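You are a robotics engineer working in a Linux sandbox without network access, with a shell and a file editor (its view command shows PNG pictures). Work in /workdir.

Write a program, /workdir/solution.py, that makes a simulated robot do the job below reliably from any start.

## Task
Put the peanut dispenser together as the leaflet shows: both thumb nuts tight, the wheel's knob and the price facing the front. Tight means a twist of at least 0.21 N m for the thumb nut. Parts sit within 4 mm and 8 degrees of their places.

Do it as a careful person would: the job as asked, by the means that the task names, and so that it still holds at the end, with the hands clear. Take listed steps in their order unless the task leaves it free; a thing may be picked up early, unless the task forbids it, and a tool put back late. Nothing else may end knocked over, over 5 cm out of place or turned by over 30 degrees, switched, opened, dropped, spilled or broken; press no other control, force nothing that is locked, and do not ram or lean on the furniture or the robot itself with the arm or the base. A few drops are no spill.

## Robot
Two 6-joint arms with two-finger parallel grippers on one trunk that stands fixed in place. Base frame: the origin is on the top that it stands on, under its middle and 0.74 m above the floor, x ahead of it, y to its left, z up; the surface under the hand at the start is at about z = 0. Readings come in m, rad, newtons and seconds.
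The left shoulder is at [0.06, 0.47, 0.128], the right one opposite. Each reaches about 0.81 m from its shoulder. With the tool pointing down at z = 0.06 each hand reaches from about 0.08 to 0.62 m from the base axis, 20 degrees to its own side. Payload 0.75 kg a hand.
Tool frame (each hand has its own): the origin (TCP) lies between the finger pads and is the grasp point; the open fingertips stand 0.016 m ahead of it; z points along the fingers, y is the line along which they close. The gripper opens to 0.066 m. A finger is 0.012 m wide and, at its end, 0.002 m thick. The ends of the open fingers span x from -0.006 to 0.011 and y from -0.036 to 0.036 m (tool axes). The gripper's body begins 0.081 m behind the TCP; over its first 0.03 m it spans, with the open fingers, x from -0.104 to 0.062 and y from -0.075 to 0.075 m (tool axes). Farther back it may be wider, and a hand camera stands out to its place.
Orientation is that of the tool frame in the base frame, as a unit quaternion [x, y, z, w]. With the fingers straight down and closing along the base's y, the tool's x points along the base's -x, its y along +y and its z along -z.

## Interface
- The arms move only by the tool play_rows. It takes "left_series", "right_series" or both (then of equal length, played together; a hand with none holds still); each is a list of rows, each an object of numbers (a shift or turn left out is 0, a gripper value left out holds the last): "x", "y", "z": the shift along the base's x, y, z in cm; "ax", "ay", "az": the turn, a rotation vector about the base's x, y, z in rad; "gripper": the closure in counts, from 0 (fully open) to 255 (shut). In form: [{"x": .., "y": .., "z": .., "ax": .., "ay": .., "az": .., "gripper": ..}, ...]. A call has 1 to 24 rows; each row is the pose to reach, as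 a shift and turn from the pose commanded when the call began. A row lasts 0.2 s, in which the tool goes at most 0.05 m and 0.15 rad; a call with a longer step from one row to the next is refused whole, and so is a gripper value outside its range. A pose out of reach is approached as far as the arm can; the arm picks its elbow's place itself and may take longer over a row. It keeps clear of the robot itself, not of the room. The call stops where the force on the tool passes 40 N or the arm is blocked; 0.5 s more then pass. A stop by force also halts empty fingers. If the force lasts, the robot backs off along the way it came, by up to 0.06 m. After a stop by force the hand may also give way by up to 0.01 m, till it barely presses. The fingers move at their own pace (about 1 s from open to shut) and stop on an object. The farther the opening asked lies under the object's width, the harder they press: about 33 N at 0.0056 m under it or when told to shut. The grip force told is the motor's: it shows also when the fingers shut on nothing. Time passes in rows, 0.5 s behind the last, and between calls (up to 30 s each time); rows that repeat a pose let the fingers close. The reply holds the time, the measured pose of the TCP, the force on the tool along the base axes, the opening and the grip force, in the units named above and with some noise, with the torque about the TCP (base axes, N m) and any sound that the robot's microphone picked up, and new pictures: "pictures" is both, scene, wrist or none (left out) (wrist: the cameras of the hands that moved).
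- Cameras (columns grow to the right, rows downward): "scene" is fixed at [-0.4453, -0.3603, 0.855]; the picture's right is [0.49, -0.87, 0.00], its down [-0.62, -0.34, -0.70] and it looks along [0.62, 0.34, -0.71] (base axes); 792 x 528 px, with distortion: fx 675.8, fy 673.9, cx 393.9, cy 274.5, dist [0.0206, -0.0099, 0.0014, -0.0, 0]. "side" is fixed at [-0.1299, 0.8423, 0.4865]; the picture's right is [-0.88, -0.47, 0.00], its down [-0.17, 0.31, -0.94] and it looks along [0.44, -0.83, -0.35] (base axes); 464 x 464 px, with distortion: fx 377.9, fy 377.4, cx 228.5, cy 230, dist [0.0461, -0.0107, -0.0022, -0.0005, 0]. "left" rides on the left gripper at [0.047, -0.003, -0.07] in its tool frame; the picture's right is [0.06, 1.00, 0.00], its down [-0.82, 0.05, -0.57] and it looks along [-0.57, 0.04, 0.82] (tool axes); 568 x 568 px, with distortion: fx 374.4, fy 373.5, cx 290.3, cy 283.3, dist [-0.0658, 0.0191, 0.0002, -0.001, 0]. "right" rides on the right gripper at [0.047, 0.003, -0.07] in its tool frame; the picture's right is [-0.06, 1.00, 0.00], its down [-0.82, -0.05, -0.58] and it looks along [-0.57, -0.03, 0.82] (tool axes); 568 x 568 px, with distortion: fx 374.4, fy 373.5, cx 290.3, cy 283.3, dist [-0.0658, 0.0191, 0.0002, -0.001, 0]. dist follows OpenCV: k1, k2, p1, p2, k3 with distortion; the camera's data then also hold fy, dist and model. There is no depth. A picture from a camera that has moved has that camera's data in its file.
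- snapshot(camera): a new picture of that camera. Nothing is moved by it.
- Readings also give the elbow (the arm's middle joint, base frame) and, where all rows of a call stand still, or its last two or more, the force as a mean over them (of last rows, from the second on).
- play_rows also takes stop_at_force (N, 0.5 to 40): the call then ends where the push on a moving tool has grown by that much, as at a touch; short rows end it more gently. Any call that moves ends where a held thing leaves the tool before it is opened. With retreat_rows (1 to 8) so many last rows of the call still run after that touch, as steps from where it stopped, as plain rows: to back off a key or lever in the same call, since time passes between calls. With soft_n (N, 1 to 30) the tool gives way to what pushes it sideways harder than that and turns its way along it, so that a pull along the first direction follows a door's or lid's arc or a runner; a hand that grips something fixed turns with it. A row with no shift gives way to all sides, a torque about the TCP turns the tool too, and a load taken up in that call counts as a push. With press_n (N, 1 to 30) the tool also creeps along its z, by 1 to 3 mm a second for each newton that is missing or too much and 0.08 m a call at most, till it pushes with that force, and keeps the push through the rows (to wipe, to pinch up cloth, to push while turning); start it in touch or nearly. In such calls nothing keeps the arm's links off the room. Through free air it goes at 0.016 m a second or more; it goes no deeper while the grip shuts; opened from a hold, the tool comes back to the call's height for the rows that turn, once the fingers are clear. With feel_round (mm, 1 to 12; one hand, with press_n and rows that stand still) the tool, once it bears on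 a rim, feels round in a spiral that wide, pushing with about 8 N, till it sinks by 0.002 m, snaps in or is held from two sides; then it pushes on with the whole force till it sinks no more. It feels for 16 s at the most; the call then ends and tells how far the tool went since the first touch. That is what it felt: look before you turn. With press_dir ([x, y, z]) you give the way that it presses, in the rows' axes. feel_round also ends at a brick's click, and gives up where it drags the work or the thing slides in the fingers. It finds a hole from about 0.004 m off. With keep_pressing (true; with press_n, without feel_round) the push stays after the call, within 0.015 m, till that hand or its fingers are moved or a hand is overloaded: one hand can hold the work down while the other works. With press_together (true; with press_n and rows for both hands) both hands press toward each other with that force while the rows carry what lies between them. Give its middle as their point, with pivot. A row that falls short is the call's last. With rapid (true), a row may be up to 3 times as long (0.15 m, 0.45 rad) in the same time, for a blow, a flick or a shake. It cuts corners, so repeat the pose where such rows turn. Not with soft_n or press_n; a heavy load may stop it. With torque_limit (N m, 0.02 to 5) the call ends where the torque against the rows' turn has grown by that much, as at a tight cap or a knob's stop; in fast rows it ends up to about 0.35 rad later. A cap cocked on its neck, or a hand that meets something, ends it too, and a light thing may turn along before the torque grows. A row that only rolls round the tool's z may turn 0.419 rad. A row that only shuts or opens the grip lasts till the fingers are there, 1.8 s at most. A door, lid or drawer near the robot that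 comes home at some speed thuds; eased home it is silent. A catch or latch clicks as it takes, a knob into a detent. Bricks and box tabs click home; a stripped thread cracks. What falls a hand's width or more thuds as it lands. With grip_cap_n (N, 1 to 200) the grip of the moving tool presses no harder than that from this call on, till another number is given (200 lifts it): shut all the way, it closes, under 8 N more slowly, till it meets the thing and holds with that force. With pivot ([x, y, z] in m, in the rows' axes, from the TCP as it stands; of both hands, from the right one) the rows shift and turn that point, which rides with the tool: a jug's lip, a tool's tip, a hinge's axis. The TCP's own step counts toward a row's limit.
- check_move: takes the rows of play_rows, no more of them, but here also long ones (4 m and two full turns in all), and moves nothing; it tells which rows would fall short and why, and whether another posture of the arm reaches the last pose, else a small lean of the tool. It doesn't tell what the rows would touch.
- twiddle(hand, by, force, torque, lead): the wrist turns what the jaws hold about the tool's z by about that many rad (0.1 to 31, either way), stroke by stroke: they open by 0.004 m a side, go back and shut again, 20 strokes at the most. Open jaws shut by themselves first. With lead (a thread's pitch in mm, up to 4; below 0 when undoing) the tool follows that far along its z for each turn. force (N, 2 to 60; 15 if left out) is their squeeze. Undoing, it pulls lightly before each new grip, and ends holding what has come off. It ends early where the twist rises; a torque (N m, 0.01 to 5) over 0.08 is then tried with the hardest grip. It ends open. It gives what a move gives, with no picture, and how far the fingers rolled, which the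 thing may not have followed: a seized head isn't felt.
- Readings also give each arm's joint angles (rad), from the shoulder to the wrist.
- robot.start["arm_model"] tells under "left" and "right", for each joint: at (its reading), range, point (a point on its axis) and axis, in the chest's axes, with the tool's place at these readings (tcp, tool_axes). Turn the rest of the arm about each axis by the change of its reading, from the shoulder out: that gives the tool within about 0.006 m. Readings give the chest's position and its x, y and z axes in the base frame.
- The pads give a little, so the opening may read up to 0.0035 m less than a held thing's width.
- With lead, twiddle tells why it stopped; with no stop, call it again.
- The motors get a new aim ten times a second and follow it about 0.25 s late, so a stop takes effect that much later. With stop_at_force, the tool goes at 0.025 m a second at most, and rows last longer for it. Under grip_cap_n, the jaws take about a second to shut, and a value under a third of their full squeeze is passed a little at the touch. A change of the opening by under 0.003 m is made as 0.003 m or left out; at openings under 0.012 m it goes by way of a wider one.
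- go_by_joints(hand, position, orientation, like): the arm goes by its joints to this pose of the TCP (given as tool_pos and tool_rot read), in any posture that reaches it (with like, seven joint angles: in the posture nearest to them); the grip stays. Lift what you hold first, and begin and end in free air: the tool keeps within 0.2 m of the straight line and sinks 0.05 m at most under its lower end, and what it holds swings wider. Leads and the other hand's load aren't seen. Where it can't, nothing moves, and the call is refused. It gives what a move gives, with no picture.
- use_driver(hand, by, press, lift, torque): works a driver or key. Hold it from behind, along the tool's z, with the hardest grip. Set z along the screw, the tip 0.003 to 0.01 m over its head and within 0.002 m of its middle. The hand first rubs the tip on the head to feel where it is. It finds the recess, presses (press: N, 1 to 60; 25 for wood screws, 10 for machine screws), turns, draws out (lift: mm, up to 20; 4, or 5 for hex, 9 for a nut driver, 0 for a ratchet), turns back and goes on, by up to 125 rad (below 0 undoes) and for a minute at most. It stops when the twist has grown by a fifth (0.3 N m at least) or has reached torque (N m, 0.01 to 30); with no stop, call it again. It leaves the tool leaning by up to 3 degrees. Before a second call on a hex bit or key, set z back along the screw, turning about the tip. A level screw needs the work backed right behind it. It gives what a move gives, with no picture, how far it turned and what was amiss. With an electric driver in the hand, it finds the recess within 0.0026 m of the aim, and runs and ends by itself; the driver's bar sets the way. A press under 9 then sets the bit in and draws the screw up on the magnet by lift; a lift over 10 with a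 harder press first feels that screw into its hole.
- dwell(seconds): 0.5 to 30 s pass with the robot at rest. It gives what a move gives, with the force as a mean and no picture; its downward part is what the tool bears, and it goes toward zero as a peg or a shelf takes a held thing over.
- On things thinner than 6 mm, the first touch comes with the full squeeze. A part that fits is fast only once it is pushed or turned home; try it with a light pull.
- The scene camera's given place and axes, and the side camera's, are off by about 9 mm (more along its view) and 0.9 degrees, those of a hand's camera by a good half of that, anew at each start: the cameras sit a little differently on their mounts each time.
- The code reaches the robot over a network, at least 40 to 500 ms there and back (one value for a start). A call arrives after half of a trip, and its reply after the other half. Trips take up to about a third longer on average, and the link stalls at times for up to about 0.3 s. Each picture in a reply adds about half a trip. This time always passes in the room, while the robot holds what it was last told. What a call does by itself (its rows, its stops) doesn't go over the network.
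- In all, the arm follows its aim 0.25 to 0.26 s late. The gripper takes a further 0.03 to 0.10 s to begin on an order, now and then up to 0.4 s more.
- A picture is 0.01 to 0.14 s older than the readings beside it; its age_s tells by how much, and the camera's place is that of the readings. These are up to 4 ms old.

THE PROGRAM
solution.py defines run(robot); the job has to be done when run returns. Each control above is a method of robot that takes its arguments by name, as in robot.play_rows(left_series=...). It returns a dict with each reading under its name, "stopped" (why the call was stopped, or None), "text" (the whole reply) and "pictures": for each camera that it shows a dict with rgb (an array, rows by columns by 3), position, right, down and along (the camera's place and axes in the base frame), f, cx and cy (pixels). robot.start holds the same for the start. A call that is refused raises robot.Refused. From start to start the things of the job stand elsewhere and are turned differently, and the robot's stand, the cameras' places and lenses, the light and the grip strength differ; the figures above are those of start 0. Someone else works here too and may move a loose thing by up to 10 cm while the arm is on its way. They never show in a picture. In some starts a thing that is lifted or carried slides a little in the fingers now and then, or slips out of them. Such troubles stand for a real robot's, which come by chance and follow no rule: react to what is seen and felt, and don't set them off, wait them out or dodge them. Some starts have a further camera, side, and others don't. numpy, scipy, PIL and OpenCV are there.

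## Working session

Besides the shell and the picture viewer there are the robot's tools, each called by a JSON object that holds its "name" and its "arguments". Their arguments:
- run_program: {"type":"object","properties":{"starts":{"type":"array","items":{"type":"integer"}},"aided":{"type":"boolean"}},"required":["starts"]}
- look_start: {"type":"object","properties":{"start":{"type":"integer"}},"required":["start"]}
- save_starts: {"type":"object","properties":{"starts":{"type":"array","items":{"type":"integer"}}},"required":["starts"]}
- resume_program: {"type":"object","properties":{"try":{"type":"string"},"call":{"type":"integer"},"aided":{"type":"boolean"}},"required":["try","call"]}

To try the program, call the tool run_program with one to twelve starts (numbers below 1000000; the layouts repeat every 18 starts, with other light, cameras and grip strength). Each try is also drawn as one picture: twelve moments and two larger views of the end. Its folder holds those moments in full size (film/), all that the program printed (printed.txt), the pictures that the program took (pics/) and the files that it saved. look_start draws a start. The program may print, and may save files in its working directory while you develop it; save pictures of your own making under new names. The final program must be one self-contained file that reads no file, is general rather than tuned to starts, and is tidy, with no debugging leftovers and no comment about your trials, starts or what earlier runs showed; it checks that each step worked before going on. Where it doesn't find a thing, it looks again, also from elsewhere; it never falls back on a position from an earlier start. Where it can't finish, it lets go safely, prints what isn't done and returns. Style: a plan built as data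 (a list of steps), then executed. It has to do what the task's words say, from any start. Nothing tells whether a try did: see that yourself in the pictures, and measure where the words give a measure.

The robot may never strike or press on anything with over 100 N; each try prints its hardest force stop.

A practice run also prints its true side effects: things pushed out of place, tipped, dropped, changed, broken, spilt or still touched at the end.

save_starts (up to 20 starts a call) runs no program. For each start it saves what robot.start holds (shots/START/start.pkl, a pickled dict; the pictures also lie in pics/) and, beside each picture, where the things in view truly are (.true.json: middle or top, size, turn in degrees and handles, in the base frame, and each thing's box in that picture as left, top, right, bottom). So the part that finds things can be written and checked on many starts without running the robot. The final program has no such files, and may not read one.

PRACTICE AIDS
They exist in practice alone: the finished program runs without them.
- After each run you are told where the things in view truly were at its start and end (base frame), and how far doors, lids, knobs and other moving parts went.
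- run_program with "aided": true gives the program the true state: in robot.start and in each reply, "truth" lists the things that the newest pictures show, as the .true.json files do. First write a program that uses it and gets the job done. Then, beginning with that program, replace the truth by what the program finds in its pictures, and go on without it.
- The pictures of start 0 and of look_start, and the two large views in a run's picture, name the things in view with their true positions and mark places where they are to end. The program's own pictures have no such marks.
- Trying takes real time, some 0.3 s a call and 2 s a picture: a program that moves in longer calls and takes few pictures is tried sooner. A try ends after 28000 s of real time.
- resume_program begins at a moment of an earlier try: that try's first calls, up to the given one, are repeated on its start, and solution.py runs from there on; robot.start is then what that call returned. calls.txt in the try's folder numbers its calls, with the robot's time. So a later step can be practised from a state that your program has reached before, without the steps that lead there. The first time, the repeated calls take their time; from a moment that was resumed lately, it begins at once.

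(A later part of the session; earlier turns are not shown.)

```bash
cd /workdir && cat src/50_plan* src/60_world* 
```

```text
# ---------------------------------------------------------------- the plan

@dataclass
class Hold:
    """A way to pinch a part: where, across which width, and along which headings the fingers close."""
    point: tuple
    width: float
    headings: tuple = (0, 180)
    tilts: tuple = (0, -10, 10, -20, 20, -30, 30, -40, 40)
    cost: float = 0.0


ALL_ROUND = tuple(range(0, 360, 30))
HOLDS = {
    "dish": [Hold((0, 0, 12), 58)],
    "cup": [Hold((0, 0, 30), 45, ALL_ROUND)],
    "bridge": [Hold((0, 0, 5), 60)],
    "nut": [Hold((0, 0, 11), 30, ALL_ROUND, (0,))],
    "spout": [Hold((0, 0, 36), 56, (0, 90, 180, 270))],
    "housing": [Hold((0, 0, 34), 56, (90, 270)), Hold((0, 0, 23), 56, cost=0.3)],
    "wheel": [Hold((0, -43.2, 17.2), 28.6, (90, 270))],
    "hopper": [Hold((0, 0, 92), 56)],
    "lid": [Hold((0, 0, 27), 22.8, ALL_ROUND)],
    "plate": [Hold((0, 0, 32), 6), Hold((0, 0, 32), 60, (90, 270), cost=0.5)],
}
SYMMETRY = {"case": 2, "dish": 2, "cup": 12, "bridge": 2, "nut": 12, "spout": 4, "housing": 2, "hopper": 2, "lid": 2}


@dataclass
class Step:
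    """One step of the leaflet. `seat` is the part's place in the frame of the foot, whose front is -y.

    The part is guided by its `host` over the last `depth` of its way down.
    """
    text: str
    name: str
    seat: tuple
    host: str
    depth: float
    torque: float = 0.0

    @property
    def kind(self):
        return self.name.split()[-1]


PLAN = [
    Step("set the dish between the foot's brackets", "dish", (0, 10, 14), "foot", 4.5),
    Step("stand the cup in the dish", "cup", (0, 10, 17), "dish", 15),
    Step("lay the bridge on the posts", "bridge", (0, 10, 88), "foot", 20),
    Step("tighten the left thumb nut", "left nut", (-70, 10, 96), "foot", 12, torque=0.35),
    Step("tighten the right thumb nut", "right nut", (70, 10, 96), "foot", 12, torque=0.35),
    Step("hang the spout in the bridge", "spout", (0, 10, 70), "bridge", 26),
    Step("set the housing in the spout", "housing", (0, 10, 104), "spout", 8),
    Step("lay the wheel in the notches, knob to the front", "wheel", (0, 10, 120.8), "housing", 35),
    Step("set the hopper in the housing", "hopper", (0, 10, 146), "housing", 8),
    Step("put the lid on the hopper", "lid", (0, 10, 247), "hopper", 7),
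    Step("stand the price plate in its slot, price to the front", "plate", (-62, -54, 14), "foot", 11.4),
]


# ---------------------------------------------------------------- the bench and the ways across it

PINCH = np.array([2.5, 0, 10])


@dataclass(eq=False)
class Thing:
    kind: str
    frame: np.ndarray

    @property
    def shape(self):
        return SHAPES[self.kind]

    @property
    def top(self):
        return apply(self.frame, self.shape.cloud)[:, 2].max()


@dataclass
class Grasp:
    """How an arm takes a part to a goal. `grip` is the tool's pose in the part's frame."""
    arm: Arm
    hold: Hold
    grip: np.ndarray
    goal: np.ndarray
    cost: float

    @property
    def opening(self):
        return min(OPEN, self.hold.width + 26)

    @property
    def parting(self):
        return min(OPEN, self.hold.width + 12)


class Bench:
    """Where the things are, and which poses and ways keep clear of them."""

    def __init__(self, arms):
        self.arms = arms
        self.things = [Thing("mast", pose())] + [Thing("arm base", flat(*arm.shoulder[:2])) for arm in arms]

    def gap(self, spheres, ignore=()):
        """The least distance, up to 40, between the spheres and the table or a thing on it."""
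        least = min(40, (spheres[:, 2] - spheres[:, 3]).min())
        for thing in self.things:
            if thing not in ignore:
                local = apply(inv(thing.frame), spheres[:, :3])
                near = norm(local - local.clip(thing.shape.low, thing.shape.high), axis=1) - spheres[:, 3] < least
                if near.any():
                    least = min(least, (thing.shape.distance(local[near]) - spheres[near, 3]).min())
        return least

    def room(self, arm, frames, opening, load=None, ignore=()):
        """The least gap that the arm and its load leave at these tool poses."""
        spheres = [arm.spheres(frame, opening) for frame in frames]
        if load is not None:
            spheres += [np.pad(apply(frame, load), ((0, 0), (0, 1))) for frame in frames]
        return self.gap(np.concatenate(spheres), ignore)

    def route(self, arm, goal):
        """Joint angles that lead the arm to the joint angles `goal`, with as little detour as is safe."""
        load = arm.load and apply(arm.load.frame, arm.load.shape.cloud)

        def room(joints):
            return self.room(arm, [arm.tool(q) for q in joints], arm.opening, load)

        def detours(q):
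            frame = arm.tool(q)
            inward = np.r_[(arm.shoulder - frame[:3, 3])[:2], 0]
            shifts = [inward / norm(inward) * back + (0, 0, up) for back in (0, 70, 180) for up in (0, 40, 90, 160, 260)]
            shifted = [arm.joints_for(pose(s) @ frame) for s in shifts if arm.ease(pose(s) @ frame) > 0]
            return [q] + shifted + [q - (0, lift, 0, 0, 0, 0) for lift in (0.12, 0.3, 0.55) if q[1] - lift > LOWEST[1]]

        def length(way):
            return norm(np.diff(way, axis=0) * (450, 450, 350, 60, 100, 30), axis=1).sum()

        def clear(a, b, margin):
            return room(np.linspace(a, b, 2 + int(length([a, b]) / 20))) > margin

        start = arm.joints
        for wanted in (22, 8):
            margin = min(wanted, room([start]) - 2, room([goal]) - 2)
            firsts = [q for q in detours(start) if clear(start, q, margin)]
            lasts = [q for q in detours(goal) if clear(q, goal, margin)]
            for way in sorted(([start, a, b, goal] for a in firsts for b in lasts), key=length):
                if clear(way[1], way[2], margin):
                    return way[1:]
        raise Trouble(f"the {arm.side} arm has no clear way")

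    def travel(self, arm, goal):
        """Takes the arm to the joint angles, after the other one has got out of the way."""
        for other in self.arms:
            if other is not arm and abs(other.aim - PARKED).max() > 0.05:
                self.go(other, PARKED)
        self.go(arm, goal)

    def go(self, arm, goal):
        before = arm.joints
        for aim in self.route(arm, goal):
            if norm(aim - before) > 1e-3:
                arm.play([aim], 0.5 if arm.load else 0.8)
                arm.learn_friction(np.sign(aim - before) * (abs(aim - before) > 5 * SLACK))
                before = aim

    def viewpoints(self, arm, spot, distance, slant=0, side=0):
        """Joint angles at which the camera sees the spot past the fingers, best first.

        The line of sight should lean by `slant` degrees, and run `side` degrees off the arm's own way.
        """
        outward = np.arctan2(*(spot - arm.shoulder)[1::-1])
        sight = arm.stated_mount[:3, 3] + distance * np.array([-np.sin(22 * DEG), 0, np.cos(22 * DEG)])
        choices = sorted(product(range(-165, 166, 15), range(-20, 61, 5)),
                         key=lambda c: abs(c[0] - side) + 3 * abs(c[1] - slant))
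        for bearing, leaning in choices:
            frame = flat(*spot, outward + bearing * DEG) @ DOWN @ turn(y=(22 - leaning) * DEG) @ pose(-sight)
            if arm.ease(frame) > 0.03 and self.room(arm, [frame], OPEN) > 25:
                yield arm.joints_for(frame)

    def grasps(self, thing, goal, depth, holds, symmetry):
        """The grasps that take the thing from where it lies to the goal, best first."""
        found = []
        for arm, hold in product(self.arms, holds):
            for heading_, tilt in product(hold.headings, hold.tilts):
                pinch = PINCH * (len(hold.tilts) > 1, 1, 1)
                grip = flat(*hold.point, heading_ * DEG) @ DOWN @ turn(y=tilt * DEG) @ pose(-pinch)
                ease = min(arm.ease(raised(thing.frame @ grip, z)) for z in (0, 65))
                for k in range(symmetry if ease > 0 else 0):
                    seat = goal @ flat(yaw=2 * np.pi * k / symmetry)
                    least = min(ease, *(arm.ease(raised(seat @ grip, z)) for z in (0, depth + 25)))
                    if least > 0:
                        found.append(Grasp(arm, hold, grip, seat, hold.cost + abs(tilt) / 30 + 5 * max(0, 0.15 - least)))
        fitting = []
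        for grasp in sorted(found, key=lambda g: g.cost):
            if len(fitting) >= 4 and grasp.cost > min(g.cost for g in fitting):
                break
            seated = Thing(thing.kind, grasp.goal)
            taking = [raised(thing.frame @ grasp.grip, z) for z in (0, 20, 40, 65)]
            placing = [raised(grasp.goal @ grasp.grip, z) for z in (0, 20, 40, 65)]
            body = [grasp.arm.spheres(frame, grasp.opening)[24:] for frame in taking[:1] + placing[:1]]
            least = min(self.room(grasp.arm, taking, grasp.opening, ignore=[thing]),
                        self.room(grasp.arm, placing, grasp.parting, ignore=[thing]),
                        self.gap(body[0]) - 4, self.gap(body[1], [thing]) - 4)
            if least > 0.5:
                grasp.cost += max(0, 8 - least) / 6
                fitting.append(grasp)
        return sorted(fitting, key=lambda g: g.cost)
```

```bash
cd /workdir && cat src/65_finder* src/70_calib* src/80_job*
```

```text
# ---------------------------------------------------------------- finding things

# How each kind shows from above: as patches of colour, each a box in the thing's own frame.
PATCHES = {
    "foot": [("green", box((-100, 100), (-70, 70), (0, 14)))],
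    "board": [("brown", box((-100, 100), (-62, 62), (0, 6)))],
    "bridge": [("black", box((-85, 85), (-17, 17), (0, 8)))],
    "plate": [("yellow", box((-30, 30), (-4, 4), (0, 36)))],
    "case": [("brown", box((-100, 100), (-24, 24), (0, 131)))],
    "leaflet": [("not wood", box((-210, 210), (-92, 92), (0, 10))), ("dark", box((75, 175), (-85, -57), (0, 45)))],
    "lid": [("red or dark", box((-61, 61), (-29, 29), (7, 11)))],
    "housing": [("red or dark", box((-28, 28), (-28, 28), (0, 48)))],
    "dish": [("pale", box((-50, 50), (-29, 29), (0, 18)))],
    "spout": [("pale", box((-28, 28), (-28, 28), (10, 42)))],
    "hopper": [("not wood", box((-60, 60), (-28, 28), (40, 90)))],
    "wheel": [("not wood", box((-17, 17), (-48, 24), (10, 24))), ("black", box((-13, 13), (-50, -37), (10, 24)))],
    "cup": [("not wood", box((-20, 20), (-20, 20), (0, 40)))],
    "nut": [("yellow", box((-13, 13), (-13, 13), (0, 15)))],
}
LOOKALIKE_TURN = {"foot": 180, "board": 180, "housing": 90}
RESTING_HEIGHT = {"bridge": 18, "plate": 9}
CELL = 4
GRID = np.stack(np.meshgrid(np.arange(-100, 800, CELL), np.arange(-700, 700, CELL), [0.0]), -1)[:, :, 0]


def colours(picture):
    """Masks of the colours that things have, judged against the wood of the table."""
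    red, light, blue = np.log(cv2.GaussianBlur(picture.rgb, (0, 0), 1) + np.float32(4)).transpose(2, 0, 1)
    red, blue = red - light, blue - light
    wood = (abs(red - blue - 0.5) < 0.27) & (light > 4.5) & (picture.blocked == 0)
    red, blue, light = (value - np.median(value[wood]) if wood.any() else value for value in (red, blue, light))
    yellow = blue + 0.9 * red < -0.22
    wood = (blue - red < 0.12) & (light > -0.6) & ~yellow
    return {"wood": wood, "not wood": ~wood, "yellow": yellow, "dark": light < -0.7,
            "green": (red < -0.27) & (light < -0.3),
            "brown": (light < -0.5) & (red > -0.2) | (red - blue > 0.3),
            "black": (light < -0.7) & (abs(red + 0.1) < 0.17),
            "red or dark": (red > 0.55) | (light < -0.8) & (red > -0.2),
            "pale": (blue - red > 0.12) & (red > -0.27) & (light > -1)}


def chart(colour, height, pictures, known):
    """A map from above of where the pictures show the colour at this height: 1 if all do, 0 if none does."""
    hits, seen = 0.027, 0.05
    for picture in pictures:
        to_camera, covered = inv(picture.frame), picture.blocked.copy()
        for thing in known:
            for solid in thing.shape.solids:
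                picture.cover(covered, apply(to_camera @ thing.frame, solid))
        local = apply(to_camera, GRID + (0, 0, height))
        pixels = picture.project(local).astype(np.float32)
        weight = cv2.remap(1 - covered, pixels, None, cv2.INTER_NEAREST) * (400 / norm(local, axis=2)) ** 2
        picture.masks = picture.masks or colours(picture)
        hits = hits + weight * cv2.remap(picture.masks[colour].view(np.uint8), pixels, None, cv2.INTER_NEAREST)
        seen = seen + weight
    return ((hits / seen) ** 2).astype(np.float32)


def pattern(corners):
    """A filter that answers to a patch with these corners and a clear rim round it."""
    half = int(abs(corners[:, :2]).max() / CELL) + 5
    patch = np.zeros((2 * half + 1, 2 * half + 1), np.uint8)
    cv2.fillConvexPoly(patch, cv2.convexHull(((corners[:, :2] / CELL + half) * 16).astype(np.int32)), 1, shift=4)
    rim = cv2.dilate(patch, np.ones((7, 7), np.uint8)) - patch
    return (patch / patch.sum() - rim / rim.sum()).astype(np.float32)


def candidates(kind, rest, pictures, known, count=4):
    """Places on the table where the kind's patches match best, when it lies in the pose `rest`."""
    period = 2 * np.pi / SYMMETRY.get(kind, 1) if lean(rest) < 0.1 else 2 * np.pi
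    angles = np.arange(0, period, min(0.2, 18 / norm(SHAPES[kind].high - SHAPES[kind].low)))
    scores = 0
    for colour, corners in PATCHES[kind]:
        seen = chart(colour, apply(rest, corners)[:, 2].max() - 1, pictures, known)
        scores += np.array([cv2.filter2D(seen, -1, pattern(apply(flat(yaw=angle) @ rest, corners)))
                            for angle in angles]) / len(PATCHES[kind])
    wood = cv2.erode((chart("wood", 0, pictures, []) > 0.6).view(np.uint8), np.ones((5, 5), np.uint8))
    table = cv2.fillConvexPoly(np.zeros_like(wood), cv2.convexHull(cv2.findNonZero(wood)), 1) if wood.any() else 0
    best = scores.max(0) * np.where(table, 1, 0.7)
    for _ in range(count):
        row, column = np.unravel_index(best.argmax(), best.shape)
        yield float(best[row, column]), flat(*GRID[row, column], angles[scores[:, row, column].argmax()])
        best[norm(GRID - GRID[row, column], axis=2) < 35] = -1


def sight(picture, shape, frame, doubt, known=()):
    """Fits a shape near a pose in the base frame; the result is in the base frame too."""
    camera = picture.frame
    screens = [(thing.shape, inv(camera) @ thing.frame) for thing in known if norm((thing.frame - frame)[:2, 3]) < 350]
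    found = fit(picture, shape, inv(camera) @ frame, doubt, screens)
    found.frame = camera @ found.frame
    return found


def best_views(pictures, shape, frame):
    """The pictures that show most of the shape at this pose, best first."""
    def worth(picture):
        local = apply(inv(picture.frame) @ frame, shape.cloud)
        return picture.shows(picture.project(local)).mean() ** 2 * 400 / norm(local.mean(0))
    return sorted((picture for picture in pictures if worth(picture) > 0.15), key=worth, reverse=True)


def search(kind, pictures, known, rest=None, shift=(4, 4, 1.5), degrees=(0.5, 0.5, 5)):
    """The best place for a thing of this kind, with how well its colour and its edges speak for it."""
    rest = flat(z=RESTING_HEIGHT.get(kind, 0)) if rest is None else rest
    shape, doubt, top, place = SHAPES[kind], spread(shift, degrees, inv(rest)), 0, None
    for match, guess in candidates(kind, rest, pictures, known):
        views = best_views(pictures, shape, guess @ rest)[:3]
        for angle in {0, LOOKALIKE_TURN.get(kind, 0)} if views and match > max(0.15, top - 0.35) else ():
            fits = [sight(view, shape, guess @ flat(yaw=angle * DEG) @ rest, doubt, known) for view in views]
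            score = (match + 2 * np.mean([f.score for f in fits])) / 3
            dbg("   candidate", kind, match, guess[:2, 3], [round(f.score, 2) for f in fits])  #dev
            if score > top:
                middle = min(fits, key=lambda f: sum(norm((f.frame - g.frame)[:3, 3]) for g in fits) - f.score)
                level = middle.frame @ inv(rest)
                top, place = score, flat(*level[:2, 3], 0, heading(level)) @ rest
    return top, place


# ---------------------------------------------------------------- calibration

class Calibration:
    """Learns the errors of both arms, and the place of the foot, from all the looks at the foot."""

    def __init__(self, arms, foot):
        self.arms, self.foot, self.views = arms, foot, []
        self.sigma = np.r_[CALIBRATION_SIGMA, CALIBRATION_SIGMA, 60, 60, 0.3]
        self.first = np.r_[arms[0].errors, arms[1].errors, foot.frame[:2, 3], heading(foot.frame)]
        self.state = np.zeros(len(self.sigma))
        self.doubt = np.eye(len(self.sigma))

    def unpack(self, state):
        values = self.first + state * self.sigma
        return dict(zip(self.arms, values[:-3].reshape(2, -1))), flat(values[-3], values[-2], 0, values[-1])

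    def expect(self, picture, state):
        """The foot's pose in the picture's camera frame."""
        errors, foot = self.unpack(state)
        return inv(picture.arm.tool(picture.joints, errors[picture.arm]) @ picture.arm.mount) @ foot

    def slopes(self, picture):
        back = inv(self.expect(picture, self.state))
        units = np.eye(len(self.state)) * 0.01
        return np.array([untwist(back @ self.expect(picture, self.state + unit)) for unit in units]).T / 0.01

    def add(self, picture, guess=None):
        """Fits the foot in the picture and learns from it. Tells whether it was seen well."""
        slopes = self.slopes(picture)
        if guess is None:
            guess, doubt = self.expect(picture, self.state), slopes @ self.doubt @ slopes.T * 2 + spread(1, 0.3)
        else:
            doubt = spread(4, 1.5)
        found = fit(picture, self.foot.shape, guess, doubt)
        dbg("foot view", picture.arm.side, found.score, found.count, mmdeg(inv(guess) @ found.frame))  #dev
        if found.score < 0.5 or found.count < 300:
            return False
        self.views.append((picture, found.frame, np.linalg.inv(found.doubt + spread(0.3, 0.12)), slopes))
        for _ in range(4):
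            certainty, drive = np.eye(len(self.state)), -self.state
            for view, seen, weight, slopes in self.views:
                miss = untwist(inv(self.expect(view, self.state)) @ seen)
                weight = weight / np.sqrt(1 + miss @ weight @ miss / 20)
                certainty, drive = certainty + slopes.T @ weight @ slopes, drive + slopes.T @ weight @ miss
            self.doubt = np.linalg.inv(certainty)
            self.state = self.state + self.doubt @ drive
        errors, self.foot.frame = self.unpack(self.state)
        for arm in self.arms:
            arm.errors = errors[arm]
        return True


# ---------------------------------------------------------------- the job

OVERVIEWS = {"left": [(110, 210), (290, 210), (460, 210), (290, 0)],
             "right": [(110, 0), (290, 0), (460, -20), (440, -220), (110, -210), (320, -420)]}
FURTHER_OVERVIEWS = {"left": [(250, 400), (460, 0), (110, 0)], "right": [(290, -210), (110, -420), (480, -440)]}
FOOT_VIEWS = [(25, -75), (45, 0), (25, 75), (0, 165), (5, 0)]
INVENTORY = ["board", "bridge", "plate", "case", "leaflet", "lid", "housing", "dish", "spout", "hopper", "wheel",
             "cup", "nut", "nut"]
ON_THE_TABLE = spread((3, 3, 1.5), (0.5, 0.5, 3))
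IN_THE_FINGERS = spread((1.5, 0.4, 1.5), (0.6, 3, 0.6), pose(PINCH))


class Job:
    def __init__(self, robot):
        self.robot = robot
        self.arms = [Arm(robot, side) for side in ("left", "right")]
        self.bench = Bench(self.arms)
        self.foot = None
        self.loose = []
        self.built = {}

    def others(self, *things):
        return [thing for thing in self.bench.things if thing not in things and thing.kind != "unseen"]

    # Getting to know the bench

    def view(self, arm, spot, distance, slant=0, side=0):
        """A list with a picture of the spot, or an empty one if the arm cannot get a view of it."""
        for joints in self.bench.viewpoints(arm, np.array(spot, float), distance, slant, side):
            self.bench.travel(arm, joints)
            return [picture for picture in [arm.look()] if picture]
        return []

    def overviews(self, spots):
        return [picture for arm in self.arms for x, y in spots[arm.side] for picture in self.view(arm, (x, y, 0), 440)]

    def find_foot(self, pictures):
        """Starts the calibration from the overviews, in which each arm is still some degrees off."""
        calibration = None
        for arm in self.arms:
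            own = [picture for picture in pictures if picture.arm is arm]
            for picture in sorted(own, key=lambda p: -(colours(p)["green"] & (p.blocked == 0)).sum()):
                score, frame = search("foot", [picture], [], None, (8, 8, 15), (3, 3, 4))
                if score > 0.5:
                    calibration = calibration or Calibration(self.arms, Thing("foot", frame))
                    seen = sight(picture, SHAPES["foot"], frame, spread((8, 8, 15), (3, 3, 4)))
                    if calibration.add(picture, inv(picture.frame) @ seen.frame):
                        break
            else:
                return None
            for other in best_views(own, SHAPES["foot"], calibration.foot.frame):
                if other is not picture:
                    calibration.add(other)
        return calibration

    def locate(self, kind, pictures):
        """Adds a thing of this kind to the bench if the pictures show one."""
        known = [thing for thing in self.others() if thing.kind != "board" or kind not in RESTING_HEIGHT]
        score, frame = search(kind, pictures, known)
        dbg("found", kind, score, None if frame is None else np.r_[frame[:2, 3], heading(frame) / DEG])  #dev
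        if score < 0.45:
            return None
        self.bench.things.append(Thing(kind, frame))
        return self.bench.things[-1]

    def survey(self):
        """Calibrates the arms on the foot and finds everything on the table."""
        unseen = Thing("unseen", pose())
        self.bench.things.append(unseen)
        for arm in self.arms:
            arm.play([np.r_[arm.joints[0], PARKED[1:]], PARKED], 0.8, closure=0)
        pictures = self.overviews(OVERVIEWS)
        calibration = self.find_foot(pictures)
        if calibration is None:
            pictures += self.overviews(FURTHER_OVERVIEWS)
            calibration = self.find_foot(pictures)
        if calibration is None:
            raise Trouble("the dispenser's foot is not to be seen")
        self.foot = self.built["foot"] = calibration.foot
        self.bench.things.append(self.foot)
        leaflet = self.locate("leaflet", pictures)
        if leaflet:
            unseen.frame = flat(z=-150)
        for arm in self.arms[::-1]:
            for slant, side in FOOT_VIEWS:
                for picture in self.view(arm, self.foot.frame[:3, 3] + (0, 0, 20), 250, slant, side):
                    calibration.add(picture)
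        dbg("foot", self.foot.frame[:2, 3], heading(self.foot.frame) / DEG, "errors", calibration.state)  #dev
        if leaflet:
            self.bench.things.remove(leaflet)
        missing = [kind for kind in INVENTORY if not self.locate(kind, pictures)]
        if missing:
            pictures += self.overviews(FURTHER_OVERVIEWS)
            missing = [kind for kind in missing if not self.locate(kind, pictures)]
        self.bench.things.remove(unseen)
        self.loose = [thing for thing in self.bench.things if thing.kind in HOLDS]
        for plate in (thing for thing in self.loose if thing.kind == "plate"):
            self.face_price_forward(plate, pictures)

    @staticmethod
    def face_price_forward(plate, pictures):
        """Turns the plate's model so that its -y face is the printed one."""
        contrast = {-1: [], 1: []}
        for picture, side in product(pictures, BOTH):
            to_camera = inv(picture.frame) @ plate.frame
            eye = inv(to_camera)[:3, 3]
            pixels = picture.project(apply(to_camera, box(np.arange(-22, 23), [3 * side], np.arange(14, 36))))
            if side * eye[1] > 0.3 * norm(eye) and picture.shows(pixels).all():
                greens = picture.rgb[(*pixels.round().astype(int).T[::-1], 1)]
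                contrast[side].append(np.percentile(greens, 8) / np.percentile(greens, 80))
        dbg("plate", contrast)  #dev
        front, back = (np.median(contrast[side] or 0.75) for side in BOTH)
        if back < front:
            plate.frame = plate.frame @ flat(yaw=np.pi)

    # Taking a part

    def seat(self, step):
        """Where the step's part belongs, given where its host stands."""
        host_seat = next((flat(*other.seat) for other in PLAN if other.name == step.host), pose())
        return self.built[step.host].frame @ inv(host_seat) @ flat(*step.seat)

    def choose(self, step):
        options = [(grasp, thing) for thing in self.loose if thing.kind == step.kind
                   for grasp in self.bench.grasps(thing, self.seat(step), step.depth, HOLDS[step.kind],
                                                  SYMMETRY.get(step.kind, 1))[:1]]
        if not options:
            raise Trouble(f"no arm can take the {step.kind} to its place")
        return min(options, key=lambda option: option[0].cost)

    def take(self, thing, grasp):
        arm = grasp.arm
        self.bench.travel(arm, arm.joints_for(raised(thing.frame @ grasp.grip, 65)))
        picture = arm.look()
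        seen = sight(picture, thing.shape, thing.frame, ON_THE_TABLE, self.others(thing))
        note("take", picture, [(thing.kind, seen.frame)], seen.score, mmdeg(inv(thing.frame) @ seen.frame))  #dev
        if seen.score < 0.5:
            raise Trouble(f"the {thing.kind} is not where it was")
        thing.frame = seen.frame
        goal = thing.frame @ grasp.grip
        above = thing.top - apply(goal, PINCH)[2] + 12
        if grasp.opening < OPEN:
            arm.grip(grasp.opening)
        arm.settle(raised(goal, above), PINCH, 1.0, 0.012, 3)
        for height in np.linspace(above, 0, 2 + int(above / 12))[1:-1]:
            arm.nudge(raised(goal, height), PINCH, 0.8, 0.012)
        arm.settle(goal, PINCH, 0.6, 0.008, 0.7)
        held = inv(arm.tool()) @ thing.frame
        arm.grip(0)
        dbg("gripped", arm.opening, arm.reply[arm.side + "_grip_force"], mmdeg(held @ grasp.grip))  #dev
        if abs(arm.opening + 1.5 - grasp.hold.width) > 4:
            raise Trouble(f"the fingers missed the {thing.kind}")
        level = inv(grasp.grip)
        arm.load = Thing(thing.kind, pose((held[:3, 3] - level[:3, 3]) * (1, 0, 1)) @ level)
        self.bench.things.remove(thing)
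        self.loose.remove(thing)
        for height in (12, 45):
            arm.nudge(raised(goal, height), PINCH, 1.0, 0.012)

    # Putting it in

    def aim(self, arm, step, grasp):
        """Looks at the held part and its host. Gives the tool pose that would seat the part."""
        picture, load = arm.look(), arm.load
        to_tool = inv(arm.tool())
        doubt = spread((1.5, 0.4, 1.5), (0.6, 3, 0.6), inv(load.frame) @ pose(PINCH))
        held = sight(picture, load.shape, arm.tool() @ load.frame, doubt)
        if held.score > 0.5:
            change = mmdeg(pose(-PINCH) @ to_tool @ held.frame @ inv(load.frame) @ pose(PINCH))  #dev
            dbg("in hand", change, np.sqrt(np.diag(held.doubt)) / [1, 1, 1, DEG, DEG, DEG])  #dev
            load.frame = to_tool @ held.frame
        carried = Thing(load.kind, arm.tool() @ load.frame)
        host = self.built[step.host]
        group = Group([(thing.shape, inv(host.frame) @ thing.frame) for thing in self.built.values()])
        seen = sight(picture, group, host.frame, spread(1.2, 0.3), [carried])
        dbg("group", seen.score, seen.count, mmdeg(inv(host.frame) @ seen.frame), np.sqrt(np.diag(seen.doubt))[:3])  #dev
        frame = seen.frame if seen.score > 0.4 else host.frame
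        note("aim", picture, [(load.kind, held.frame)] + [(t.kind, frame @ inv(host.frame) @ t.frame) for t in self.built.values()], held.score, held.count, seen.score)  #dev
        goal = frame @ inv(host.frame) @ grasp.goal
        return goal @ inv(load.frame)

    def lower(self, arm, goal, point, start, end):
        """Lowers the part from one height over its seat to another. Tells whether it went freely."""
        friction = arm.bias, arm.slack
        for height in np.linspace(start, end, 2 + int((start - end) / 5))[1:]:
            for _ in range(3):
                arm.nudge(raised(goal, height), point, 0.3, 0.025)
                shift = arm.miss(raised(goal, height), point)[0]
                dbg("      lower", float(height), shift, arm.reply[arm.side + "_contact_force"], arm.bias * 1000)  #dev
                if shift[2] > -1:
                    break
            else:
                arm.bias, arm.slack = friction
                return False
        return True

    def insert(self, step, grasp):
        arm = grasp.arm
        self.bench.travel(arm, arm.joints_for(raised(grasp.goal @ inv(arm.load.frame), step.depth + 25)))
        goal = self.aim(arm, step, grasp)
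        for attempt in range(4):
            point = apply(arm.load.frame, (0, 0, 0))
            arm.settle(raised(goal, step.depth + 5), point, 0.8, 0.008, 1.5)
            goal = self.aim(arm, step, grasp)
            point = apply(arm.load.frame, (0, 0, 0))
            arm.settle(raised(goal, step.depth + 2.5), point, 0.3, 0.008, 0.8)
            if step.torque:
                self.lower(arm, goal, point, step.depth + 2.5, step.depth - 2)
                self.tighten(arm, step)
                break
            if self.lower(arm, goal, point, step.depth + 2.5, 0.5):
                break
            dbg("blocked")  #dev
        else:
            raise Trouble(f"the {step.kind} does not go in")
        arm.grip(grasp.parting)
        thing, arm.load = Thing(step.kind, self.seat(step)), None
        self.bench.things.append(thing)
        self.built[step.name] = thing
        here = arm.tool()
        for height in (10, 25, 65):
            arm.nudge(raised(here, height), PINCH, 1.0, 0.012)
        arm.grip(OPEN)
        picture = arm.look()
        seen = sight(picture, thing.shape, thing.frame, spread(2, 2), self.others(thing))
        note("placed", picture, [(thing.kind, seen.frame)], seen.score, mmdeg(inv(thing.frame) @ seen.frame))  #dev
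        if seen.score > 0.5:
            thing.frame = thing.frame @ flat(*(inv(thing.frame) @ seen.frame)[:2, 3], 0, heading(inv(thing.frame) @ seen.frame))

    def tighten(self, arm, step):
        for _ in range(4):
            arm.read(self.robot.twiddle(hand=arm.side, by=25, force=15, torque=step.torque, lead=1.25))
            arm.aim = arm.joints.copy()
            dbg("twiddle", arm.tool()[:3, 3], [l for l in arm.reply["text"].splitlines() if not l.startswith(("left", "right", "chest"))])  #dev
            if "tight" in arm.reply["text"]:
                return

    def do(self, step):
        grasp, thing = self.choose(step)
        dbg("STEP", step.name, grasp.arm.side, "tilt", float(np.arcsin(grasp.grip[2, 0]) / DEG), grasp.cost)  #dev
        self.take(thing, grasp)
        self.insert(step, grasp)


def run(robot):
    job = Job(robot)
    job.survey()
    for step in PLAN:
        job.do(step)
```

```bash
cd /workdir && cat dev/wrap.py dev/w_main.py dev/common.py dev/lib.py dev/show.py dev/build.py dev/t8.py dev/t3.py; ls runs; ls runs/007_start2 | head -30
```

```text
import pickle,time
np.set_printoptions(precision=2,suppress=True,linewidth=170)
class Proxy:
    """logs every call"""
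    def __init__(s,r): s.r=r; s.start=r.start; s.n=0; s.log=[(0,'start',{},s.strip(r.start))]; s.notes=[]; s.t0=time.time(); s.t=0; s.truth=r.start.get('truth')
    def strip(s,rep):
        rep=dict(rep); rep['pictures']={k:{a:b for a,b in v.items() if a!='rgb'} for k,v in (rep.get('pictures') or {}).items()}; return rep
    def __getattr__(s,name):
        f=getattr(s.r,name)
        if not callable(f): return f
        def g(**kw):
            rep=f(**kw); s.n+=1; s.log.append((s.n,name,kw,s.strip(rep))); s.t=rep.get('time_s',s.t)
            for v in (rep.get('pictures') or {}).values(): v['call']=s.n
            if rep.get('truth'): s.truth=rep['truth']
            return rep
        return g
    def save(s): pickle.dump((s.log,s.notes),open('log.pkl','wb'))
PROXY=None
def dbg(*a):
    line='[%d %.0fs] '%(PROXY.n,PROXY.t)+' '.join(('%.2f'%x if isinstance(x,float) else str(x)) for x in a)
    open('dbg.txt','a').write(line+'\n')
def mmdeg(T): return untwist(T)/[1,1,1,DEG,DEG,DEG]
def note(tag,picture,items,*info):
    dbg(tag,*[i[0] for i in items[:1]],*info)
    PROXY.notes.append((tag,picture.call,picture.arm.side,picture.blocked.astype(bool).copy() if False else None,[(k,inv(picture.frame)@f) for k,f in items],[round(x,2) for x in info if isinstance(x,float)]))
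def checkpoint(job,k):
    r=job.robot; job.robot=None
    for a in job.arms: a.robot=None
    reps=[a.reply for a in job.arms]
    for a in job.arms: a.reply=None
    st=dict(arms=[{kk:v for kk,v in a.__dict__.items()} for a in job.arms],things=[(t.kind,t.frame) for t in job.bench.things],loose=[job.bench.things.index(t) for t in job.loose],built={n:job.bench.things.index(t) for n,t in job.built.items()},step=k)
    pickle.dump(st,open('ck%d.pkl'%k,'wb')); job.robot=r
    for a,p in zip(job.arms,reps): a.robot=r; a.reply=p
    dbg('CHECKPOINT',k,'call',r.n,'real %.0fs'%(time.time()-r.t0),'cpu %.0fs'%time.process_time()); r.save()
def restore(job,path):
    st=pickle.load(open(path,'rb'))
    for a,d in zip(job.arms,st['arms']): a.__dict__.update(d); a.robot=job.robot; a.read(job.robot.start) if 'left_width' in job.robot.start else None
    job.bench.things=[Thing(*t) for t in st['things']]; job.loose=[job.bench.things[i] for i in st['loose']]; job.built={n:job.bench.things[i] for n,i in st['built'].items()}; job.foot=job.built['foot']
    return st['step']
RESUME=None; LAST=4
def run(robot):
    global PROXY
    robot=PROXY=Proxy(robot)
    try:
        job=Job(robot)
        if RESUME: first=restore(job,RESUME)
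        else: job.survey(); first=0
        for k in range(first,LAST):
            checkpoint(job,k); job.do(PLAN[k])
        checkpoint(job,LAST)
        for a in job.arms: job.bench.go(a,PARKED)
    except Exception as e:
        import traceback; dbg(traceback.format_exc()); print('FAILED',repr(e))
    finally: robot.save()
KIND={'catch dish':'dish','measuring cup':'cup','dispenser bridge':'bridge','price plate':'plate','dispenser spout':'spout','wheel housing':'housing','paddle wheel':'wheel','clear hopper':'hopper','hopper lid':'lid','thumb nut':'nut','peanut case':'case','drying board':'board','dispenser leaflet':'leaflet','dispenser foot':'foot'}
def truth_frames(truth):
    out={}
    for t in truth:
        k=KIND.get(t['name'])
        if k is None: continue
        c=np.array(t['centre'])*1000; f=flat(c[0],c[1],t['foot_top_z'][0]*1000,t['yaw']*DEG)
        if k=='wheel': f=f@flat(0,8.5,0)
        if k=='nut': k='nut 2' if 'nut 1' in out else 'nut 1'
        out[k]=f
    return out
def draw(picture,items,scale=2,rotate=True,text=None):
    im=cv2.resize(np.ascontiguousarray(picture.rgb[...,::-1]),None,fx=scale,fy=scale,interpolation=cv2.INTER_CUBIC)
    cols=[(0,255,0),(255,0,255),(255,255,0),(0,128,255)]
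    for i,it in enumerate(items):
        p,px,n=outline(picture,it[0],it[1],it[2] if len(it)>2 else (),500)
        for u in px: cv2.circle(im,tuple((((u+.5)*scale-.5)*8).round().astype(int).tolist()),5,cols[i%4],-1,cv2.LINE_AA,3)
    if rotate: im=cv2.rotate(im,cv2.ROTATE_180)
    if text: cv2.putText(im,text,(5,22),0,.7,(0,255,255),2)
    return im
def layout(n):
    import json,glob
    th={}
    for f in sorted(glob.glob(f'/workdir/shots/{n%18}/pics/*.true.json')):
        for t in json.load(open(f))['things']: th[(t['name'],tuple(t['centre']))]=t
    return truth_frames(list(th.values()))
def load_run(d):
    """-> log with rgb restored, notes"""
    import glob,os
    log,notes=pickle.load(open(d+'/log.pkl','rb'))
    files={c:sorted(glob.glob(d+'/pics/*_%s.png'%c),key=lambda f:int(os.path.basename(f).split('_')[0])) for c in('left','right','scene','side')}
    for n,name,kw,rep in log[::-1]:
        for cam,v in rep['pictures'].items():
            if files[cam]: v['rgb']=np.ascontiguousarray(cv2.imread(files[cam].pop())[...,::-1]); v['call']=n
    return log,notes
def replay(d):
    """-> arms, pictures (uncalibrated), truth frames"""
    log,notes=load_run(d)
    class R: pass
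    robot=R(); robot.start=log[0][3]; arms=[Arm(robot,s) for s in('left','right')]; pics=[]
    for n,name,kw,rep in log[1:]:
        if name=='snapshot':
            robot.snapshot=lambda camera:rep; a=arms[kw['camera']=='right']; p=a.look()
            if p: pics.append(p)
        elif 'left_width' in rep:
            for a in arms:
                if a.side+'_series' in kw or kw.get('hand')==a.side: a.read(rep)
    n=int(d.rstrip('/').split('start')[-1]); TR=layout(n); TR.setdefault('foot',flat(280,-80,0,-np.pi/2))
    return arms,pics,TR
"""dev: load src/*.py as one module namespace"""
import glob,os,sys,pickle,time
os.environ['OMP_NUM_THREADS']='1'; os.environ['OPENBLAS_NUM_THREADS']='1'
for f in sorted(glob.glob('/workdir/src/*.py')):
    exec(compile(open(f).read(),f,'exec'))
np.set_printoptions(precision=2,suppress=True,linewidth=170)
exec(open('/workdir/dev/common.py').read())
sys.path.insert(0,'/workdir/dev')
from mont import mont
def dbg(*a): print(*[('%.2f'%x if isinstance(x,float) else x) for x in a])
def mmdeg(T): return untwist(T)/[1,1,1,DEG,DEG,DEG]
exec(open('/workdir/dev/lib.py').read())
# show.py run  [tags] [kinds] [cols] [scale]
log,notes=load_run(sys.argv[1]); byc={n:rep for n,_,_,rep in log}
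tags=sys.argv[2].split(',') if len(sys.argv)>2 and sys.argv[2]!='-' else None
kinds=sys.argv[3].split(',') if len(sys.argv)>3 and sys.argv[3]!='-' else None
class A: joints=None
ims=[]
for tag,call,side,_,items,info in notes:
    if (tags and tag not in tags) or (kinds and items[0][0] not in kinds): continue
    p=Picture(byc[call]['pictures'][side],A); its=[(SHAPES[k],f) for k,f in items]
    ims.append(draw(p,[(s,f,[o for o in its if o[1] is not f]) for s,f in its],1.5,True,'%d %s %s %s'%(call,tag,items[0][0],info)))
print(len(ims))
lim=os.environ.get('SL')
if lim: ims=eval('ims[%s]'%lim)
mont(ims,int(sys.argv[4]) if len(sys.argv)>4 else 3,'v/a.jpg',float(sys.argv[5]) if len(sys.argv)>5 else 0.75)
"""dev: python dev/build.py [wrapper.py]   (no wrapper: the final build, #dev lines dropped)"""
import glob,sys
src=''.join(open(f).read() for f in sorted(glob.glob('/workdir/src/*.py')))
if len(sys.argv)>1:
    src+='\n'+open('/workdir/dev/common.py').read()+'\n'+open('/workdir/dev/wrap.py').read()+'\n'+open(sys.argv[1]).read()
else:
    src=''.join(l for l in src.splitlines(True) if not l.rstrip().endswith('#dev')).rstrip()+'\n'
compile(src,'solution.py','exec')
open('/workdir/solution.py','w').write(src); print(len(src.splitlines()),'lines')
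exec(open('/workdir/dev/lib.py').read())
dbg=lambda *a:None
arms,pics,TR=replay('runs/006_start7')
def calibrate(arms,pics):
    cal=None
    for a in arms:
        mine=[p for p in pics if p.arm is a]
        for p in mine: p.masks=colours(p)
        mine.sort(key=lambda p:-(p.masks['green']&(p.blocked==0)).sum())
        for p in mine[:3]:
            s,f=search('foot',[p],[],spread((8,8,15),(3,3,4)))
            if s>0.5:
                g=sight(p,SHAPES['foot'],f,spread((8,8,15),(3,3,4)))
                if cal is None: foot=Thing('foot',f); cal=Calibration(arms,foot)
                if cal.add(p,inv(p.frame)@g.frame): break
        for p in best_views(mine,foot.shape,foot.frame):
            if p not in [v[0] for v in cal.views]: cal.add(p)
calibrate(arms,pics)
ims=[]
th=np.arctan2(137,265)
u,v=np.meshgrid(np.arange(-230,230,.5),np.arange(320,-20,-.5))
P=np.stack([u,-96+v*np.sin(th),v*np.cos(th)],-1)
for i in (2,8):
    p=pics[i]; px=p.project(apply(inv(p.frame)@TR['leaflet'],P)).astype(np.float32)
    ims.append(cv2.remap(np.ascontiguousarray(p.rgb[...,::-1]),px,None,1))
mont(ims,2,'v/a.jpg',0.8)
exec(open('/workdir/dev/lib.py').read())
class R: pass
robot=R(); robot.start=pickle.load(open('shots/0/start.pkl','rb'))
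arms=[Arm(robot,s) for s in('left','right')]
for n in range(18):
    TR=layout(n); TR.setdefault('foot',flat(280,-80,0,-np.pi/2)); b=Bench(arms)
    th={k:Thing(k.split()[0],f) for k,f in TR.items()}; b.things+=th.values(); nuts=[th['nut 1'],th['nut 2']]
    out=[]; t=time.time()
    for st in PLAN:
        goal=TR['foot']@flat(*st.seat); c=nuts if st.kind=='nut' else [th[st.kind]]
        res=[(b.grasps(x,goal,st.depth,HOLDS[st.kind],SYMMETRY.get(st.kind,1)),x) for x in c]
        g,x=min(res,key=lambda r:r[0][0].cost if r[0] else 99)
        if st.kind=='nut': nuts.remove(x)
        x.frame=goal
        if g:
            g=g[0]; tl=np.degrees(np.arcsin(g.grip[2,0])); out.append('%s:%s%d%+d/%.1f'%(st.kind[:3],g.arm.side[0].upper(),HOLDS[st.kind].index(g.hold),round(tl),g.cost))
        else: out.append(st.kind+':NONE')
    print(n,' '.join(out),'%.0fs'%(time.time()-t))
002_start2
003_start2
004_start2
005_start2
005_start20
006_start0
006_start1
006_start3
006_start5
006_start7
006_start9
007_start2
007_start3
calls.txt
ck0.pkl
dbg.txt
film
film.png
log.pkl
pics
printed.txt
solution.py
```

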